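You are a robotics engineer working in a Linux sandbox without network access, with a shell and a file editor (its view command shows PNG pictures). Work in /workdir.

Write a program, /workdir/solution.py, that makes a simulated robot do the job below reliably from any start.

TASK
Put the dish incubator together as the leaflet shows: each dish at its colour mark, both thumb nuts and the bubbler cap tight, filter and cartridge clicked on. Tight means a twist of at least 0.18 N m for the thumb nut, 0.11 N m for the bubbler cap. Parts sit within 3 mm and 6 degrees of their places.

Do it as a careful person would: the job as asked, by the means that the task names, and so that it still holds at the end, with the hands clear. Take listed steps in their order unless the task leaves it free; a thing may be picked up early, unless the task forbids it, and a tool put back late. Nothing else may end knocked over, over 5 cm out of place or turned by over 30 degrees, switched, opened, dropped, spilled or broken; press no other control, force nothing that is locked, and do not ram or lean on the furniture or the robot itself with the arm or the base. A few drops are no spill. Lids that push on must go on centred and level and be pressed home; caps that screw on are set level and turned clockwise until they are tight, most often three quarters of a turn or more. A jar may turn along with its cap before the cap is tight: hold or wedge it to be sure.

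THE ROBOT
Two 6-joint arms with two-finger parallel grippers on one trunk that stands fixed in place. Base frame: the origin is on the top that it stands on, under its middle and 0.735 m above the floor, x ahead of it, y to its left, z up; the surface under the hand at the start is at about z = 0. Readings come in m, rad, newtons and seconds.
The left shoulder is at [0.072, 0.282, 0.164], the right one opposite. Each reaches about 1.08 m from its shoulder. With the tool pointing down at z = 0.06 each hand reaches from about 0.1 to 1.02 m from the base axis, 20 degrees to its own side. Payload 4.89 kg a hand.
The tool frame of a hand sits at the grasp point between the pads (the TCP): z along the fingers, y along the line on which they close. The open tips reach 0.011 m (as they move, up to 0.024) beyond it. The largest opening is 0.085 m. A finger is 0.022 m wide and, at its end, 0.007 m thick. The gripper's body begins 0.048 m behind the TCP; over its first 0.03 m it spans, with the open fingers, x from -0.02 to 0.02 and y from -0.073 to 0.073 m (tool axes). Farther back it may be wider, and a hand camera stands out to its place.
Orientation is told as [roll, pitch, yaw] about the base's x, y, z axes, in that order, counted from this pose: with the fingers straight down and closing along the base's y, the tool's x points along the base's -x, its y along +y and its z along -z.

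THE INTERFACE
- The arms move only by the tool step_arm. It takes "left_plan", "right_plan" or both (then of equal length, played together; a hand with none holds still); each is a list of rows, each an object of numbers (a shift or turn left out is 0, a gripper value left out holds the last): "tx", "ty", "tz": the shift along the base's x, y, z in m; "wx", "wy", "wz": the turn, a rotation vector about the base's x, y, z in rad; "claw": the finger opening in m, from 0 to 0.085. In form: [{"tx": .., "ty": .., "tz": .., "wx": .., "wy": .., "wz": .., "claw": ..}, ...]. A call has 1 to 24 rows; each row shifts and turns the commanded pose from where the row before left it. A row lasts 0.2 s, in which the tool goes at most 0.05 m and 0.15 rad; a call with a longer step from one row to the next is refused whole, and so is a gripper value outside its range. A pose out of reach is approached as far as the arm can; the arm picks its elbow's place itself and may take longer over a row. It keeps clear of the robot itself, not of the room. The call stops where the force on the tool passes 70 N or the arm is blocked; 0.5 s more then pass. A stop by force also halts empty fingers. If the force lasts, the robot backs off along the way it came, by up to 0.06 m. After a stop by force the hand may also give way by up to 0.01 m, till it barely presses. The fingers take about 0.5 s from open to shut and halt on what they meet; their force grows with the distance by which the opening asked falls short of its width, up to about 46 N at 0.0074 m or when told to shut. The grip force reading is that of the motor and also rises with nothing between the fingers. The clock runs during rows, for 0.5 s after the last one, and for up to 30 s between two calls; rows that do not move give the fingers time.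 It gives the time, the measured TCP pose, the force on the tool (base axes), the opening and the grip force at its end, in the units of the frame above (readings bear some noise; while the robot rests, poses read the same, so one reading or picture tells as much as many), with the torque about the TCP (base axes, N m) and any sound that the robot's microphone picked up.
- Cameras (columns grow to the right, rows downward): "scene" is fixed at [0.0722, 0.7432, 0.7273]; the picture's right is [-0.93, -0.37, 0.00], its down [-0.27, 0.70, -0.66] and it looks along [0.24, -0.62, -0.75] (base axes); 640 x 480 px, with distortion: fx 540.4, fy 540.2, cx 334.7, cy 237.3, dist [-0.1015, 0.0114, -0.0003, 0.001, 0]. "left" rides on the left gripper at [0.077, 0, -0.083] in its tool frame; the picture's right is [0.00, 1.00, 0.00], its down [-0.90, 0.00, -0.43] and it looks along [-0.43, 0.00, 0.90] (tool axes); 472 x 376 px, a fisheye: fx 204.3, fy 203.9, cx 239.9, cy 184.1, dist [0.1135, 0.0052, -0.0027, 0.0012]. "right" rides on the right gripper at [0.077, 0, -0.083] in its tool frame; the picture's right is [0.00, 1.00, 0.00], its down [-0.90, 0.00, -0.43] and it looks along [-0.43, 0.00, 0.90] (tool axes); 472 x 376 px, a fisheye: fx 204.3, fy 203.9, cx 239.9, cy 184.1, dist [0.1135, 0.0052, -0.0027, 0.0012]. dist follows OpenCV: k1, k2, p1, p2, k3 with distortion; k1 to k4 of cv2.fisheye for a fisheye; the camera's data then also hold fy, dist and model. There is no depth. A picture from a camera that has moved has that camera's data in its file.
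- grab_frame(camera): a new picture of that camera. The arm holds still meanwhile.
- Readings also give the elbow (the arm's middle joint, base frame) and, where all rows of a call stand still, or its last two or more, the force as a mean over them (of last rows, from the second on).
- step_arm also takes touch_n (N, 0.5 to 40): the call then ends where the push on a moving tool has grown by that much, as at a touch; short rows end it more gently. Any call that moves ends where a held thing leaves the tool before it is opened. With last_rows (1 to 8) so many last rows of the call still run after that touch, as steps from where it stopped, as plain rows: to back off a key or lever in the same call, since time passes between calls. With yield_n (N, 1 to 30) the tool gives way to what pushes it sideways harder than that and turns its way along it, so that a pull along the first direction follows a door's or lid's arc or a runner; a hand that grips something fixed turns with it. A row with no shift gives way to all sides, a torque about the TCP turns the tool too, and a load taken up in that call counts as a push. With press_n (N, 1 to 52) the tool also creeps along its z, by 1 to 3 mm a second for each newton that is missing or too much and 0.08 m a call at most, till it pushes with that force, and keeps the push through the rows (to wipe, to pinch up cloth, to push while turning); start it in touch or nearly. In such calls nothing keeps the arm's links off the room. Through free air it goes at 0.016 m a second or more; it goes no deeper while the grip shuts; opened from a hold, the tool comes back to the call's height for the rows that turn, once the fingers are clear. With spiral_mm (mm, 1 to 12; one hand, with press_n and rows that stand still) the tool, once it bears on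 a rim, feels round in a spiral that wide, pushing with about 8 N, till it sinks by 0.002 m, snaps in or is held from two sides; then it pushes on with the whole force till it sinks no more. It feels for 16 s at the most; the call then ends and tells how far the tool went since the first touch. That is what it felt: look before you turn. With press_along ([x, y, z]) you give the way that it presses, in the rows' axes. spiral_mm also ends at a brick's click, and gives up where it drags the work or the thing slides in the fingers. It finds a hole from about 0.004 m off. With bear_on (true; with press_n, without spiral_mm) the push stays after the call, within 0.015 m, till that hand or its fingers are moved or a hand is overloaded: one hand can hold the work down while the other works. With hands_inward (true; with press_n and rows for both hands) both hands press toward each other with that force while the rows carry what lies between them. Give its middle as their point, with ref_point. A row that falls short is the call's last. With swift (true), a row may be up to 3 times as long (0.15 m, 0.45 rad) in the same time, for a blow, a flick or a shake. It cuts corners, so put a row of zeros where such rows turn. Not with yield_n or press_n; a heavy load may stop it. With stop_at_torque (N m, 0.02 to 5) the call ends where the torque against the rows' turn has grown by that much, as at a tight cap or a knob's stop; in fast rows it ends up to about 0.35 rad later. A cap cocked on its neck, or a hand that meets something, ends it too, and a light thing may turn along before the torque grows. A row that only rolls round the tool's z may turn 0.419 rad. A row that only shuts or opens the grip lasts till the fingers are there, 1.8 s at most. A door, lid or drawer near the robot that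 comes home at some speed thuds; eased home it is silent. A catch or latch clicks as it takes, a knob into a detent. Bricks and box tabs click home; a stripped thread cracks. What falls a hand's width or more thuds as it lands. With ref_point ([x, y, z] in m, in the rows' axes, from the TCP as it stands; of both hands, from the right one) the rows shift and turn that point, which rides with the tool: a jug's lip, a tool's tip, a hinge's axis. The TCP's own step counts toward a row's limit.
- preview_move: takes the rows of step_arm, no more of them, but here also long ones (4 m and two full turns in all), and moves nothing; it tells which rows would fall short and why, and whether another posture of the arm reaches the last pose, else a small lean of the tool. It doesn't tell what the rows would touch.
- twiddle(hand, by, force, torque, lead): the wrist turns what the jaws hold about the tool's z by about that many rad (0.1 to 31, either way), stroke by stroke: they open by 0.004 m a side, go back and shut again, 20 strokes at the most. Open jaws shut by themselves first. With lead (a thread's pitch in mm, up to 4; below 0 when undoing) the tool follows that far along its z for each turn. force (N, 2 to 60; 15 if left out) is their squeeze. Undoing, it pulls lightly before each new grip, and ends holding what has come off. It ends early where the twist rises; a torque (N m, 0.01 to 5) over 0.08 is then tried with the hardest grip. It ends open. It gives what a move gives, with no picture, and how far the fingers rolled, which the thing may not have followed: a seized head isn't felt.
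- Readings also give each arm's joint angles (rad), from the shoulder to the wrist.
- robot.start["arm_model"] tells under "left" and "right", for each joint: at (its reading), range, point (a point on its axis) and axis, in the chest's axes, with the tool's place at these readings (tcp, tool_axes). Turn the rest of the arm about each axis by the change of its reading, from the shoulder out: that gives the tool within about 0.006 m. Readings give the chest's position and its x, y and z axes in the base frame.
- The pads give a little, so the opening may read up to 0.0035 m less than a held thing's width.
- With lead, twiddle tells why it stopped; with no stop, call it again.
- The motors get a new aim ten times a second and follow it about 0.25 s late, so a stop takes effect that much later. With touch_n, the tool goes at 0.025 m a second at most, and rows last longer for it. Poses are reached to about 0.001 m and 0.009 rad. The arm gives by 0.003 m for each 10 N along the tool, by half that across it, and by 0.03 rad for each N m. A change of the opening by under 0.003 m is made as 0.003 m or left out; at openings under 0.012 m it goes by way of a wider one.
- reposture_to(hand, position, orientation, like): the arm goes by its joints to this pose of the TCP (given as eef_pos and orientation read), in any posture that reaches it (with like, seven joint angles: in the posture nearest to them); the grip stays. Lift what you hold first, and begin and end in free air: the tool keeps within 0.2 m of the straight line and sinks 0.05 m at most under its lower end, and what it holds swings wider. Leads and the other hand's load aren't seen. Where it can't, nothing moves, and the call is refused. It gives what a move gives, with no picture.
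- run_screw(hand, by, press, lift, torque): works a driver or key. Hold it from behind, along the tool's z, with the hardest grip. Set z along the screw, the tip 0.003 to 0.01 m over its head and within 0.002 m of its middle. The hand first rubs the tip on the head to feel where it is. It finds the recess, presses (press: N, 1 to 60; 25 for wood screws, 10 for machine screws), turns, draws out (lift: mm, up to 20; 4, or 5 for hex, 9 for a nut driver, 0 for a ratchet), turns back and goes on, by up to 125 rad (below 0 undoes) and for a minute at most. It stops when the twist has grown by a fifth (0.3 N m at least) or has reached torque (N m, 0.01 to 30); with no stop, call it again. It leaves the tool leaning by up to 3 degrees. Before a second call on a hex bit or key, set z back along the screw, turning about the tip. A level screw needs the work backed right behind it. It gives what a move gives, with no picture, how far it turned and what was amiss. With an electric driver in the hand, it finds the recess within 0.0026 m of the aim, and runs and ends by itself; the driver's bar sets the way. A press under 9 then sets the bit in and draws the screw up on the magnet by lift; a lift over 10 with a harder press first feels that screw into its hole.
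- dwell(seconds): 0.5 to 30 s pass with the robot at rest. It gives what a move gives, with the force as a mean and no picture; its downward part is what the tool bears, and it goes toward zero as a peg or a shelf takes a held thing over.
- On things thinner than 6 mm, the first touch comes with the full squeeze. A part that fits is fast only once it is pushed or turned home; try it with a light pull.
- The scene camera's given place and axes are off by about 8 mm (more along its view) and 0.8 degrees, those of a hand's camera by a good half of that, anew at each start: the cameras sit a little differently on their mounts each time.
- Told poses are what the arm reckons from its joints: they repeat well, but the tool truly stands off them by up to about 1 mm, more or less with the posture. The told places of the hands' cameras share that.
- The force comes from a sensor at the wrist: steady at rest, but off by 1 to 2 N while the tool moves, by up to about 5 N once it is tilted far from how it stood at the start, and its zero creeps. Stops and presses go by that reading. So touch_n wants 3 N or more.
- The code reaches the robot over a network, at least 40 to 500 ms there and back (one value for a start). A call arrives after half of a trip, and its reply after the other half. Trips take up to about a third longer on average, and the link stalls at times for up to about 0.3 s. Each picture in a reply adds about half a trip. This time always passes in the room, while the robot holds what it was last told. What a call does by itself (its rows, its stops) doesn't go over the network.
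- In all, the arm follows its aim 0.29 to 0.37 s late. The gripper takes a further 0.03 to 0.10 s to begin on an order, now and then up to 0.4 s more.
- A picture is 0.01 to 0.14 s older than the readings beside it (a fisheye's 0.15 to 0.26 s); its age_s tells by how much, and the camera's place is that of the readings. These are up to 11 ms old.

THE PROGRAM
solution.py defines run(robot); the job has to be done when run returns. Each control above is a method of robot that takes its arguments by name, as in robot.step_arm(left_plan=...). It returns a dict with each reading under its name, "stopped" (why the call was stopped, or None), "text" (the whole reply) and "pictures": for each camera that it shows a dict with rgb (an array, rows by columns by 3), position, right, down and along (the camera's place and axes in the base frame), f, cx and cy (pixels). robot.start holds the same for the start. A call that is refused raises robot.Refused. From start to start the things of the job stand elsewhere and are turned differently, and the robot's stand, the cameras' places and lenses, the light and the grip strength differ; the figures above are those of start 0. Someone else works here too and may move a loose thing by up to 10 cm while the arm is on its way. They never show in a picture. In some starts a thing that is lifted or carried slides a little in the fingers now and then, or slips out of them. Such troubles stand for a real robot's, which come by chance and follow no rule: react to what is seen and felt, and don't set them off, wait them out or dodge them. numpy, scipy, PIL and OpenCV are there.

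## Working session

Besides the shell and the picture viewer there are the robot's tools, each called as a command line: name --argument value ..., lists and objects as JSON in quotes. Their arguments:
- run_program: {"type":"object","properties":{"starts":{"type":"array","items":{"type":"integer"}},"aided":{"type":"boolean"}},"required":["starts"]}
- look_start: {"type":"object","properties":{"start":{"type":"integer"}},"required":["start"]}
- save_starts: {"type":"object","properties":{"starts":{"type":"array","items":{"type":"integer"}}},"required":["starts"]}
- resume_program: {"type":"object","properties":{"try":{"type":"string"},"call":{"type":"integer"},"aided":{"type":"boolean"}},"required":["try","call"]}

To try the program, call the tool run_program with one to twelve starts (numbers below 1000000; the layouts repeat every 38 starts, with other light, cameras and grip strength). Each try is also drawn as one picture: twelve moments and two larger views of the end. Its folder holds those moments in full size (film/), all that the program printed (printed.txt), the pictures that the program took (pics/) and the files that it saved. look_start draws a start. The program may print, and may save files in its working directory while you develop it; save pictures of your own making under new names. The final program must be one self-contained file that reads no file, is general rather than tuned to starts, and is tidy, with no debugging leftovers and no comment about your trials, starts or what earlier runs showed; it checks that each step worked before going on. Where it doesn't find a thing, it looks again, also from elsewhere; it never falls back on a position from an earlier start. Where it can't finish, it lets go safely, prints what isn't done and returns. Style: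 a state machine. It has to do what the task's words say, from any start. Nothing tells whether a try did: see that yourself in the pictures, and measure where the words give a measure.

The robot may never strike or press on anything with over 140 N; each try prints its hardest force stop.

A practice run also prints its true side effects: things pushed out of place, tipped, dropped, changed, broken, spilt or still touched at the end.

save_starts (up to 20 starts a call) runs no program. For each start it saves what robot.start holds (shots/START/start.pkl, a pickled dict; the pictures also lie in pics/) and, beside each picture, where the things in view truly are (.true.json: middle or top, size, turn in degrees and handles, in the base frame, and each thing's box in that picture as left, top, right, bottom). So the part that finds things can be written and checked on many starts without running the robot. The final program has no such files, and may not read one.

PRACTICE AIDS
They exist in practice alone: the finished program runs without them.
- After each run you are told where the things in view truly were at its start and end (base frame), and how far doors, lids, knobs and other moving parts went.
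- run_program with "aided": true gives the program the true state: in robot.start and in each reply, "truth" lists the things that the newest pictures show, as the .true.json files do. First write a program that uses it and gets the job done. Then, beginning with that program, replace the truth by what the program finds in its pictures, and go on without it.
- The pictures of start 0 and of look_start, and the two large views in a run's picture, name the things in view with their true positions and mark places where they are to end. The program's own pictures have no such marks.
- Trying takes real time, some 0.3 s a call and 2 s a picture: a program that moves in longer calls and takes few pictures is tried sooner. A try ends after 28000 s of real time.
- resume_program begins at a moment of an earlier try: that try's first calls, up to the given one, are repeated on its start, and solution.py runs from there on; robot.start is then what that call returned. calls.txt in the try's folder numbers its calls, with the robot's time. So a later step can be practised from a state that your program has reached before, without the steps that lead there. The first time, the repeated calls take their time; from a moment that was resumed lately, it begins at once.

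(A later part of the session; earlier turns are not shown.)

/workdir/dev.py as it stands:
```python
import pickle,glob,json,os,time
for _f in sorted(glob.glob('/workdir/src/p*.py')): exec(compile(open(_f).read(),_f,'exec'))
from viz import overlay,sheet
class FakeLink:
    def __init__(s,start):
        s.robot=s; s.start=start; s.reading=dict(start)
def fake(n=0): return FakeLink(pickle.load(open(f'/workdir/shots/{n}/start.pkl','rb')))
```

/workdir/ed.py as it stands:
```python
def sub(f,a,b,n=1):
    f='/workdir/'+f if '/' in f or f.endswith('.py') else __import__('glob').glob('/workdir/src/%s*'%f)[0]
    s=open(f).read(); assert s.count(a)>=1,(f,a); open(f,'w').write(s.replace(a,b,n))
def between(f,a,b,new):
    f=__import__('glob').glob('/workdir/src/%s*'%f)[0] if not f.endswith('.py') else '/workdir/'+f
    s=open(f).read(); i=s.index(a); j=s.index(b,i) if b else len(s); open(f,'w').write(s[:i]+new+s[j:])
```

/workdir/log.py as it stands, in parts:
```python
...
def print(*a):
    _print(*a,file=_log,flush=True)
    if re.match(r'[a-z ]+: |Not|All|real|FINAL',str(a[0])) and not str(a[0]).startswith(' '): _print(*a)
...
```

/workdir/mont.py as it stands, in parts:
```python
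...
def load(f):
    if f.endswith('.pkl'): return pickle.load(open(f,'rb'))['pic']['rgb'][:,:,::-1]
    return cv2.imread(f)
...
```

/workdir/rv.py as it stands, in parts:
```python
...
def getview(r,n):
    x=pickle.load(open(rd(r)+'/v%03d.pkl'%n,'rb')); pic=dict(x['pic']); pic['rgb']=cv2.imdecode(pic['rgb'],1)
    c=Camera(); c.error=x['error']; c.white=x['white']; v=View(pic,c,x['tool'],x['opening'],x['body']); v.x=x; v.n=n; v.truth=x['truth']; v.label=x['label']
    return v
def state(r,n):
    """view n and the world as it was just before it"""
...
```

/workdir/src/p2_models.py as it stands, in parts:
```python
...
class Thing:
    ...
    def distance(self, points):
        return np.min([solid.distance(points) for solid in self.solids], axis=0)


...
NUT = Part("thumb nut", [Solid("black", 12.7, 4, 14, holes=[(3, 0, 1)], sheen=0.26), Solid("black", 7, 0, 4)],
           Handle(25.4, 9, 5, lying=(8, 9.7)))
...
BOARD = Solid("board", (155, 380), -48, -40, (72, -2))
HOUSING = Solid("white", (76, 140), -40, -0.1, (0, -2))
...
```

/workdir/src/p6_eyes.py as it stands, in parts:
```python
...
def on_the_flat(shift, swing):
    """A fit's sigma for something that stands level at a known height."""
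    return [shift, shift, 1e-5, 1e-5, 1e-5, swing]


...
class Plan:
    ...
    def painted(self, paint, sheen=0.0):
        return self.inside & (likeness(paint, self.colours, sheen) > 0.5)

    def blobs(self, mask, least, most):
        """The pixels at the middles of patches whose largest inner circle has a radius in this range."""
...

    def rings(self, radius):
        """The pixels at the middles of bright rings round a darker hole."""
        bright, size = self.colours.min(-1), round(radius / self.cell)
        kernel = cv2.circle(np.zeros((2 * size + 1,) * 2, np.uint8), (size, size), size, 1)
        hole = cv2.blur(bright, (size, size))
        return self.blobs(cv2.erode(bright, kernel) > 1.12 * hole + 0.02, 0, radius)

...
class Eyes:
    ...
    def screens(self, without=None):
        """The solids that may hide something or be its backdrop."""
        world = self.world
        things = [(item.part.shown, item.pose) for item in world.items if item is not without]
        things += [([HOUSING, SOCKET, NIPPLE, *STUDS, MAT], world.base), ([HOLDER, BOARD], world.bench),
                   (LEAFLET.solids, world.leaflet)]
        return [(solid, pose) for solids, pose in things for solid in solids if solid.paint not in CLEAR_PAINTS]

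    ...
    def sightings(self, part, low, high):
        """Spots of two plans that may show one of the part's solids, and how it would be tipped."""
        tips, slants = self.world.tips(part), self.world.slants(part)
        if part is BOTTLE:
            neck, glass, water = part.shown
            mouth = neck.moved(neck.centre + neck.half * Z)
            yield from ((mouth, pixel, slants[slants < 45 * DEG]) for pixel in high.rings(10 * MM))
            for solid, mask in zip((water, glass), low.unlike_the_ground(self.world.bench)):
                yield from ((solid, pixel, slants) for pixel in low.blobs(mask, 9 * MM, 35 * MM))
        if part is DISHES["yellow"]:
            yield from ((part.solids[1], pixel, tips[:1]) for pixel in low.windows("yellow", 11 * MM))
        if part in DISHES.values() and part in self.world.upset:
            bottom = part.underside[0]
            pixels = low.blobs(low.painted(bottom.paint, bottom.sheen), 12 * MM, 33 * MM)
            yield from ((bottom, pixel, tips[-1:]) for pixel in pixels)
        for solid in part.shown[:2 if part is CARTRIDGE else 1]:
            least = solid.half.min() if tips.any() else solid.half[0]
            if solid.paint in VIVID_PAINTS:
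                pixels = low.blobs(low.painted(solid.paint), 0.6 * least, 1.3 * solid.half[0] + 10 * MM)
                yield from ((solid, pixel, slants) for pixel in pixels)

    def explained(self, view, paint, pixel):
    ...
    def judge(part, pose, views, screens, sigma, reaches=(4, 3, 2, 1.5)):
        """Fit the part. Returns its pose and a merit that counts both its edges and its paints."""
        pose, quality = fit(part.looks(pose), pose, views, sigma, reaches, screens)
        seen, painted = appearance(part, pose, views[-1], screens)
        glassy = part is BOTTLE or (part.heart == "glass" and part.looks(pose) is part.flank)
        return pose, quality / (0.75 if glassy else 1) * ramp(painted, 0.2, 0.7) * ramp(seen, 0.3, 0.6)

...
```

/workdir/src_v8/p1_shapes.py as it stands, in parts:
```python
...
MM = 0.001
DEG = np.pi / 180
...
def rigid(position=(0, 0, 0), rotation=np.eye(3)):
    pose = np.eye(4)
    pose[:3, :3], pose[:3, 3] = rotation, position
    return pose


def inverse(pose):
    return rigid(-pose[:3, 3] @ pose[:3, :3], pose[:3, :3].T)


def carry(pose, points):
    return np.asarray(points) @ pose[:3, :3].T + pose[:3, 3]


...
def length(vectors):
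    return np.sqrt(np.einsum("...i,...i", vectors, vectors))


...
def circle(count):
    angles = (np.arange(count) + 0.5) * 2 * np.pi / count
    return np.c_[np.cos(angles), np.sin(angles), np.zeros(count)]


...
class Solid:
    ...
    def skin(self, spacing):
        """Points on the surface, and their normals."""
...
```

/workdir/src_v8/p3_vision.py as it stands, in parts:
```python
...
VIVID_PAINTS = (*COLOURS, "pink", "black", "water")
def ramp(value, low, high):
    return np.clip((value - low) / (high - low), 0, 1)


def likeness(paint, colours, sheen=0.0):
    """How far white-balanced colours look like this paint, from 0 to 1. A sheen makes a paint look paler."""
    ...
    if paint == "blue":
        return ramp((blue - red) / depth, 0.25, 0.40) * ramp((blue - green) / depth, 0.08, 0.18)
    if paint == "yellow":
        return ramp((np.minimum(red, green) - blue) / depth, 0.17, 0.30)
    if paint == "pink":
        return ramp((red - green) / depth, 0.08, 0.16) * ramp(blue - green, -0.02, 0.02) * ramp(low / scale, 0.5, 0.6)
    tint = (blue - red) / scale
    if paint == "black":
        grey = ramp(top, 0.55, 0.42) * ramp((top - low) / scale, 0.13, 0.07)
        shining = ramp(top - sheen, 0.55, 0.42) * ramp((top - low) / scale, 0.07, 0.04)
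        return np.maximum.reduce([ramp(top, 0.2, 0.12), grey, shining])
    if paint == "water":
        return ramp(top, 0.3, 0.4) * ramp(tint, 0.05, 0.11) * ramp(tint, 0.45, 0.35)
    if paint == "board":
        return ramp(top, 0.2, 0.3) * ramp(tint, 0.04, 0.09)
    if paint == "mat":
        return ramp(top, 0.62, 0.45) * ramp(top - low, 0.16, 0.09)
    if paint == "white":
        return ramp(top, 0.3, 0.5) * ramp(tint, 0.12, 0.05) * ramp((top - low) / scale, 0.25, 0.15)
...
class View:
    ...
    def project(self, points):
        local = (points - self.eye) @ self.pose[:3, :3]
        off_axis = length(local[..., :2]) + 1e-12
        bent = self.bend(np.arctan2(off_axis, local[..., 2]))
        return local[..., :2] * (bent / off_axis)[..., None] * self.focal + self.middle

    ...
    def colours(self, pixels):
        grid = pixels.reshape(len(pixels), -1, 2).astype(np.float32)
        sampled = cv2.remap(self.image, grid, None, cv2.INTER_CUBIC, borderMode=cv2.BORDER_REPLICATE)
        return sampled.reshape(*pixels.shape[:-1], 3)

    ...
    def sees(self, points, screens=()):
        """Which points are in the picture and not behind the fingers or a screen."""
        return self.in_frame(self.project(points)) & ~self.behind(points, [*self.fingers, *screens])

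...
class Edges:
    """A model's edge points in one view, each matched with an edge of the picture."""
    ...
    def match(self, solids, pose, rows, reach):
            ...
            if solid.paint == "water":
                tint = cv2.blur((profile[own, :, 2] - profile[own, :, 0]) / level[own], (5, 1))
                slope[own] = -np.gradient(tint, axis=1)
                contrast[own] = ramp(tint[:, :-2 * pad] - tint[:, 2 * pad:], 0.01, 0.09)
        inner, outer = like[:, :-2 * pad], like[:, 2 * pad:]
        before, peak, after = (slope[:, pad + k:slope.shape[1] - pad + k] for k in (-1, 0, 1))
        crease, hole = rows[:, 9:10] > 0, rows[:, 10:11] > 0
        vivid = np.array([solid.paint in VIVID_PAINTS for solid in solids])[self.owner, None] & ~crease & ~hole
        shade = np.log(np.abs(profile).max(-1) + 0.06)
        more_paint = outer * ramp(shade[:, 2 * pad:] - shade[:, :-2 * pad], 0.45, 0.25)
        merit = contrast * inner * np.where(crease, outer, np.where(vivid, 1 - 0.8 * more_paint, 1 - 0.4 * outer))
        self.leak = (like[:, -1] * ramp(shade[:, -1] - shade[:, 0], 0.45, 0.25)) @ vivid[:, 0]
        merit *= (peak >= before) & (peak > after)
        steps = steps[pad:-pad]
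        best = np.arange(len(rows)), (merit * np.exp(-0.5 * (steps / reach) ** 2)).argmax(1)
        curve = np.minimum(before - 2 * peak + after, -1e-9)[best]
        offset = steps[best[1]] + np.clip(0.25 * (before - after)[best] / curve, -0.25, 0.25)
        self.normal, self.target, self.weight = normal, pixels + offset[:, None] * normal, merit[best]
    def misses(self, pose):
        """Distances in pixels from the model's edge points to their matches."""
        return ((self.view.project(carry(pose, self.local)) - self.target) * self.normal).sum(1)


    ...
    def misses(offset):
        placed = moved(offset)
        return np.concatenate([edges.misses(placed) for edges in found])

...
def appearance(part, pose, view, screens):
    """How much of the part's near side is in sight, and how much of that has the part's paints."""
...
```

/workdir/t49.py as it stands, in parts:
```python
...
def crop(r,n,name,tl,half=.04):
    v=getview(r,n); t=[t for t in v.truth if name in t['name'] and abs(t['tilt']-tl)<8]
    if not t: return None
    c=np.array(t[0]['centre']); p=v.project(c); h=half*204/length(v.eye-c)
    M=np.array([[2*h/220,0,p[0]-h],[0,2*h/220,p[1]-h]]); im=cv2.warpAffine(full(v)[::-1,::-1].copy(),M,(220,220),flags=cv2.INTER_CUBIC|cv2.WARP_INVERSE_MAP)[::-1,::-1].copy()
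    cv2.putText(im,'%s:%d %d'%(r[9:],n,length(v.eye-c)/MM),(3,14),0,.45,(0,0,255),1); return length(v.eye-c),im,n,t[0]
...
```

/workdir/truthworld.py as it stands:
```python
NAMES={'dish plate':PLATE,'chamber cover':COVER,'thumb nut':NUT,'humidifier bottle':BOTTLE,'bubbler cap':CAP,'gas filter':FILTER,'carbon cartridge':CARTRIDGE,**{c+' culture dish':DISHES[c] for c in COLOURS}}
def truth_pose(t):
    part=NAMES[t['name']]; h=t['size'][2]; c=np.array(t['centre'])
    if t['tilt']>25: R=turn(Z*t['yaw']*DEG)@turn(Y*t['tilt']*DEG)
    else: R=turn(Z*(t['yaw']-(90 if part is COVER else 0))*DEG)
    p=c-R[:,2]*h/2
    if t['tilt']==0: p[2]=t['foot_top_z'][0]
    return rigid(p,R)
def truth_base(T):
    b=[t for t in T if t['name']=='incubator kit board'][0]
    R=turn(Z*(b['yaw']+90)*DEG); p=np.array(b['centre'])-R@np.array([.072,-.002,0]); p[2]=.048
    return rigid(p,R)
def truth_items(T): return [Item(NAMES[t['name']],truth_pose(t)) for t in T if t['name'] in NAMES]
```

```bash
cd /workdir && cat t39.py; cat t60.py
```

```text
# search regression for given parts: t39.py 'nut|cartridge' RUNGLOB [stride]
from rv import *
import sys,re,collections
from multiprocessing import Pool
pat=sys.argv[1]; parts=[p for n,p in NAMES.items() if re.search(pat,n)]
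def one(f):
    r,n=f.split('/')[1],int(f[-7:-4]); v,w,e=state(r,n)
    if w.bench is None or not e.marks or v.label in('deliver','survey'): return []
    T=[t for t in v.truth if NAMES.get(t['name']) in parts and t['centre'][2]<.06 and length(v.eye-t['centre'])<.4 and v.sees(np.array([t['centre']]))[0]]
    if not T: return []
    w.items=[i for i in w.items if i.seated or i.part not in parts]; old=list(w.items); m=w.missing; w.missing=lambda:[p for p in m() if p in parts]
    e.search([v]); out=[]; new=[i for i in w.items if i not in old]; used=set()
    for i in new:
        c=[(length(carry(i.pose,Z*t['size'][2]/2)-t['centre']),k,t) for k,t in enumerate(v.truth) if NAMES.get(t['name']) is i.part]
        d,k,t=min(c,key=lambda a:a[0]) if c else (1,0,None)
        kind='false' if d>.02 else 'good' if d<.005+.02*max(0,length(v.eye-t['centre'])-.2) and abs(tilt(i.pose)/DEG-t['tilt'])<20 else 'off'
        if d<.02: used.add(id(t))
        out.append((i.part.name,kind,r,n,v.label,vs(i.part,i.pose,v.truth)))
    out+=[(NAMES[t['name']].name,'missed',r,n,v.label,'%.2f'%length(v.eye-t['centre'])) for t in T if id(t) not in used]
    return out
if __name__=='__main__':
    F=sorted(glob.glob('runs/%s*/v*.pkl'%sys.argv[2]))[::int(sys.argv[3])]
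    R=sum(Pool(2).map(one,F,1),[]); print(sorted(collections.Counter(r[:2] for r in R).items())); pickle.dump(R,open('/tmp/t39.pkl','wb'))
    if len(sys.argv)>4:
        for r in R:
            if re.search(sys.argv[4],r[1]): print(*r)
# refine regression with upset forced: t60.py 'plate|dish|cover' RUNGLOB stride
from rv import *
import sys,re
from multiprocessing import Pool
def one(f):
    r,n='/workdir/'+os.path.dirname(f),int(f[-7:-4]); v=getview(r,n)
    if v.label not in('inspect','approach') or not re.search(sys.argv[1],v.x['part']) or not v.truth: return []
    out=[]
    for up in (0,1):
        v,w,e=state(r,n); part=BYNAME[v.x['part']]
        if up: w.upset.add(part)
        its=w.loose(part)
        if not its: return []
        it=min(its,key=lambda i:distance_to(v,part,i.pose)); ea=it.view
        e.observe(v); its=w.loose(part)
        if not its: return []
        it=min(its,key=lambda i:distance_to(v,part,i.pose)); ok=e.refine(it,v,ea)
        c=[(length(carry(it.pose,Z*t['size'][2]/2)-t['centre']),abs(tilt(it.pose)/DEG-t['tilt'])) for t in v.truth if NAMES.get(t['name']) is part]
        if not c: return []
        d,a=min(c); out.append((part.name.split()[-1],up,'fail' if not ok else 'good' if d<.0025 and a<3 else 'off',f[5:],v.label,vs(part,it.pose,v.truth)))
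    return out
if __name__=='__main__':
    F=sorted(glob.glob('runs/%s*/v*.pkl'%sys.argv[2]))[::int(sys.argv[3])]
    R=sum(Pool(2).map(one,F,1),[]); print(sorted(collections.Counter(r[:3] for r in R).items()))
    for r in R:
        if r[2]!='good': print(*r)
```

```bash
cd /workdir && export OMP_NUM_THREADS=1; t(){ python3 t39.py 'nut' '047_start219' 2;  python3 t39.py 'nut' '04[67]' 9; }; time t; python3 - <<'E'
from ed import *
sub('p3','''        grey = ramp(top, 0.55, 0.42) * ramp((top - low) / scale, 0.13, 0.07)
        shining = ramp(top - sheen, 0.55, 0.42) * ramp((top - low) / scale, 0.07, 0.04)
''','''        cast = (top - low) / scale + 0.45 * np.minimum(tint, 0)  # lamps may turn it brownish
        grey = ramp(top, 0.55, 0.42) * ramp(cast, 0.13, 0.07)
        shining = ramp(top - sheen, 0.55, 0.42) * ramp(cast, 0.07, 0.04)
''')
E
t
```

```text
[(('thumb nut', 'false'), 7), (('thumb nut', 'good'), 10), (('thumb nut', 'missed'), 22), (('thumb nut', 'off'), 1)]
[(('thumb nut', 'false'), 3), (('thumb nut', 'good'), 54), (('thumb nut', 'missed'), 7), (('thumb nut', 'off'), 3)]
[(('thumb nut', 'false'), 5), (('thumb nut', 'good'), 13), (('thumb nut', 'missed'), 20)]
[(('thumb nut', 'false'), 4), (('thumb nut', 'good'), 55), (('thumb nut', 'missed'), 6), (('thumb nut', 'off'), 3)]
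real	1m3.593s
user	1m56.075s
sys	0m1.067s
```

```bash
cd /workdir && cat > t85.py <<'E'
from rv import *
np.set_printoptions(precision=2)
r='047_start219'; ims=[]
for n in (45,49,55,60,64):
    v,w,e=state(r,n); w.items=[i for i in w.items if i.part is not NUT]; print(v.camera.white)
    for t in v.truth:
        if t['name']=='thumb nut':
            p=rigid((*t['centre'][:2],.008)); sc=e.screens(); q,m=e.judge(NUT,p,[v],sc,on_the_flat(3*MM,5*DEG)); E=Edges(NUT.shown,q,v,1.5,sc)
            print(n,'m %.2f'%m,np.array(appearance(NUT,q,v,sc)),'due %.1f w %.1f leak %.1f'%(E.due.sum(),E.due@E.weight,E.leak),'miss',np.abs(E.misses(q)).mean(),'board',np.median(v.colours(v.project(q[:3,3]+.012*Z+.018*circle(12))),0))
            c=v.project(q[:3,3]+.01*Z).astype(int); crop=v.image[c[1]-26:c[1]+26,c[0]-26:c[0]+26]
            ims.append(cv2.resize(np.vstack([crop[:,:,::-1]*1.4,np.dstack([likeness('black',crop,.26)]*3)]),None,fx=3.5,fy=3.5,interpolation=0))
cv2.imwrite('view/a.png',np.clip(np.hstack(ims)*255,0,255))
E
python3 t85.py
```

```text
[221. 206. 186.]
45 m 0.19 [1.   0.95] due 57.4 w 39.5 leak 21.4 miss 0.44840211642585875 board [0.29 0.33 0.33]
45 m 0.53 [1.   0.98] due 58.1 w 46.8 leak 11.0 miss 0.4437155007524293 board [0.59 0.63 0.65]
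[221. 206. 186.]
49 m -0.08 [1.   0.99] due 58.0 w 28.8 leak 26.5 miss 0.5321594198791791 board [0.45 0.49 0.51]
49 m 0.14 [1. 1.] due 58.0 w 37.2 leak 24.3 miss 0.5193272647232735 board [0.44 0.48 0.49]
[221. 206. 186.]
55 m 0.28 [1.   0.98] due 57.9 w 33.4 leak 9.7 miss 0.5747378907453667 board [0.58 0.63 0.65]
55 m 0.58 [1.   0.98] due 57.4 w 42.4 leak 2.9 miss 0.6043211381492541 board [0.62 0.66 0.7 ]
[221. 206. 186.]
60 m -0.21 [1. 1.] due 58.1 w 25.2 leak 31.1 miss 0.6282582847403498 board [0.39 0.42 0.43]
60 m -0.00 [1. 1.] due 57.4 w 28.6 leak 24.2 miss 0.521412273747029 board [0.45 0.48 0.49]
[221. 206. 186.]
64 m 0.20 [1.   0.97] due 57.4 w 40.3 leak 20.0 miss 0.5945860040694187 board [0.31 0.34 0.34]
64 m 0.47 [1.   0.94] due 58.0 w 45.4 leak 13.3 miss 0.44022725672346563 board [0.62 0.67 0.68][ WARN:0@0.756] global loadsave.cpp:1063 imwrite_ Unsupported depth image for selected encoder is fallbacked to CV_8U.
```

View /workdir/view/a.png

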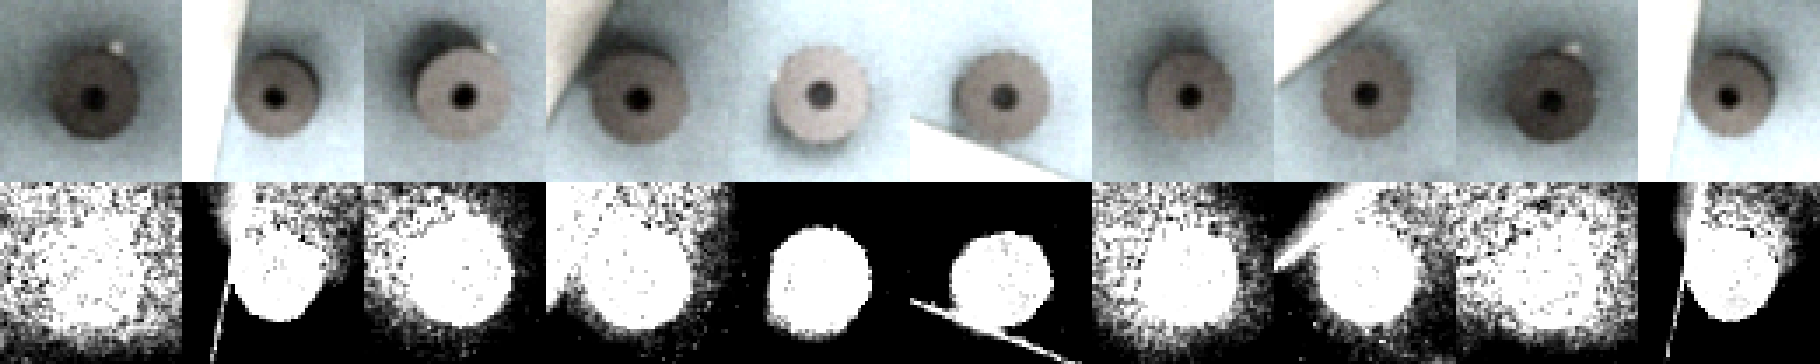

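```bash
cd /workdir && cat > t86.py <<'E'
from rv import *
np.set_printoptions(precision=2)
R=pickle.load(open('t84.pkl','rb')); rows=[]; seen=set()
tint=lambda c:(c[...,2]-c[...,0])/(c.max(-1)+.06)
for d,a in R:
    s=d.split('start')[1]
    if not len(a) or s in seen: continue
    seen.add(s); V=[getview(d,n) for n in range(12)]; B=V[11].x['bench']
    for side in ('right',):
        k=[i for i in range(len(a)) if getview(d,int(a[i,6])).x['side']==side]
        if len(k)<2: continue
        P=carry(B,BOARD.skin(.02)[0][BOARD.skin(.02)[1][:,2]>0]); P=P[HOUSING.distance(carry(inverse(B),P))>.03]
        H=carry(B,HOUSING.skin(.01)[0][HOUSING.skin(.01)[1][:,2]>0]); H=H[carry(inverse(B),H)[:,1]<-.04]
        vs_=[v for v in V[:10] if v.x['side']==side]
        bt=np.median(np.concatenate([tint(v.colours(v.project(P[v.sees(P)]))) for v in vs_])); ht=np.median(np.concatenate([tint(v.colours(v.project(H[v.sees(H)]))) for v in vs_ if v.sees(H).any()]))
        rows.append((np.median(tint(a[k,:3])),np.median(tint(a[k,3:6])),bt,ht,int(s)))
rows=np.array(sorted(rows)); print(rows[:8]); print(rows[-6:]); print(np.corrcoef(rows[:,:4].T)); print(rows.mean(0),rows.std(0),(rows[:,0]-rows[:,2]).std(),(rows[:,0]-rows[:,3]).std())
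E
python3 t86.py
```

```text
[[ -0.09   0.1    0.11  -0.01 184.  ]
 [ -0.09   0.08   0.1   -0.   194.  ]
 [ -0.09   0.09   0.1   -0.   219.  ]
 [ -0.08   0.05   0.09  -0.   177.  ]
 [ -0.08   0.11   0.11  -0.   166.  ]
 [ -0.08   0.11   0.1   -0.01 163.  ]
 [ -0.07   0.11   0.11  -0.   200.  ]
 [ -0.07   0.13   0.11  -0.01 179.  ]]
[[  0.04   0.2    0.16   0.01 147.  ]
 [  0.04   0.08   0.15  -0.01  81.  ]
 [  0.04   0.15   0.13  -0.   181.  ]
 [  0.05   0.18   0.14  -0.   188.  ]
 [  0.06   0.17   0.14  -0.   202.  ]
 [  0.06   0.2    0.16  -0.   199.  ]]
[[1.   0.63 0.72 0.02]
 [0.63 1.   0.64 0.08]
 [0.72 0.64 1.   0.26]
 [0.02 0.08 0.26 1.  ]]
[ -0.02   0.14   0.13  -0.   160.07] [ 0.03  0.03  0.01  0.   36.32] 0.025707071170483244 0.03421229680247913
```

```bash
cd /workdir && grep -n "cast" src/p3*.py | head -3 && export OMP_NUM_THREADS=1; t(){ python3 t39.py 'nut' '047_start219' 2;  python3 t39.py 'nut|cartridge' '04[67]' 7; }; t; python3 - <<'E'
from ed import *
sub('p3','''        shade = np.log(np.abs(profile).max(-1) + 0.06)
''','''        scale = np.abs(profile).max(-1) + 0.06
        black = np.array([solid.paint == "black" for solid in solids])[self.owner, None]
        shade = np.log(scale) + 3 * black * (profile[..., 2] - profile[..., 0]) / scale  # the board is bluer
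''')
sub('p6','''            if solid.paint in VIVID_PAINTS:
                pixels = low.blobs(low.painted(solid.paint), 0.6 * least, 1.3 * solid.half[0] + 10 * MM)
                yield from ((solid, pixel, slants) for pixel in pixels)
''','''            if solid.paint in VIVID_PAINTS:
                pixels = low.patches(solid.paint, 0.6 * least, 1.3 * solid.half[0] + 10 * MM)
                yield from ((solid, pixel, slants) for pixel in pixels)
''')
sub('p6','''    def rings(self, radius):''','''    def patches(self, paint, least, most):
        """The blobs of a paint. Black may run into the shadows on the board, which are bluer."""
        mask = self.painted(paint)
        pixels = self.blobs(mask, least, most)
        if paint == "black":
            warm = self.blobs(mask & (cv2.blur(self.colours[..., 0] - self.colours[..., 2], (3, 3)) > 0), least, most)
            pixels += [pixel for pixel in warm if all(length(pixel - other) > 2 for other in pixels)]
        return pixels

    def rings(self, radius):''')
E
t
```

```text
32:        cast = (top - low) / scale + 0.45 * np.minimum(tint, 0)  # lamps may turn it brownish
33:        grey = ramp(top, 0.55, 0.42) * ramp(cast, 0.13, 0.07)
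34:        shining = ramp(top - sheen, 0.55, 0.42) * ramp(cast, 0.07, 0.04)
[(('thumb nut', 'false'), 5), (('thumb nut', 'good'), 13), (('thumb nut', 'missed'), 20)]
[(('cartridge', 'good'), 56), (('cartridge', 'missed'), 12), (('cartridge', 'off'), 2), (('thumb nut', 'false'), 5), (('thumb nut', 'good'), 62), (('thumb nut', 'missed'), 12), (('thumb nut', 'off'), 3)]
[(('thumb nut', 'false'), 1), (('thumb nut', 'good'), 30), (('thumb nut', 'missed'), 3)]
[(('cartridge', 'good'), 58), (('cartridge', 'missed'), 10), (('cartridge', 'off'), 2), (('thumb nut', 'false'), 10), (('thumb nut', 'good'), 71), (('thumb nut', 'missed'), 3), (('thumb nut', 'off'), 3)]
```

```bash
cd /workdir && ls && wc -l src/*.py && cat build.sh
```

```text
__pycache__
a1.py
a2.py
a3.py
a4.py
ba0.py
base0.py
build.sh
cal006.npy
cam0.py
col1.py
crops.py
data.py
dbg.py
dev.py
e1.py
e10.py
e2.py
e3.py
e4.py
e5.py
e6.py
e7.py
e8.py
e9.py
ed.py
exp1.py
exp10.py
exp2.py
exp3.py
exp4.py
exp5.py
exp6.py
exp7.py
exp8.py
exp9.py
expc.py
expm.py
fix162.py
hist.py
layout.py
lg.sh
lib0.py
log.py
log.txt
m1.py
m2.py
m3.py
meas.py
meas2.py
mkresume.py
mont.py
montage.py
moved.py
offs.py
once.py
pics
plan2.py
plan_test.py
probe.py
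probe1.py
pt_a.txt
pt_after.txt
pt_b.txt
pt_before.txt
pt_c.txt
reach.py
resume.py
runs
rv.py
shots
solution.py
src
src_v1
src_v2
src_v3
src_v4
src_v5
src_v6
src_v7
src_v8
start0
surv.py
t1.py
t10.py
t11.py
t11_after.txt
t11_before.txt
t12.py
t13.py
t14.py
t14_after.txt
t14_before.txt
t15.py
t16.py
t17.py
t18.py
t19.py
t2.py
t20.py
t21.py
t22.py
t23.py
t24.py
t25.py
t26.py
t27.py
t28.py
t29.py
t3.py
t30.py
t31.py
t32.py
t33.py
t34.py
t35.py
t36.py
t37.py
t38.py
t39.py
t4.py
t40.py
t41.py
t42.py
t43.py
t44.py
t45.py
t46.py
t47.py
t48.py
t49.py
t5.py
t50.py
t51.py
t52.py
t53.py
t54.py
t55.pkl
t55.py
t56.py
t57.py
t58.py
t59.py
t6.py
t60.py
t61.py
t62.py
t63.py
t64.py
t65.pkl
t65.py
t66.py
t67.py
t68.py
t69.py
t7.py
t70.py
t71.py
t72.py
t73.pkl
t73.py
t74.py
t75.py
t76.py
t77.py
t78.py
t79.py
t8.py
t80.py
t81.py
t82.py
t83.py
t84.pkl
t84.py
t85.py
t86.py
t9.py
truth_tab.py
truthworld.py
upto.py
view
viz.py
walls.py
   203 src/p1_shapes.py
   205 src/p2_models.py
   283 src/p3_vision.py
   199 src/p4_arms.py
   352 src/p5_world.py
   419 src/p6_eyes.py
   536 src/p7_job.py
  2197 total
#!/bin/bash
# usage: build.sh [extra dev files appended after the sources]
cd /workdir && cat src/p*.py "$@" > solution.py && python3 -m py_compile solution.py && wc -l solution.py
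```

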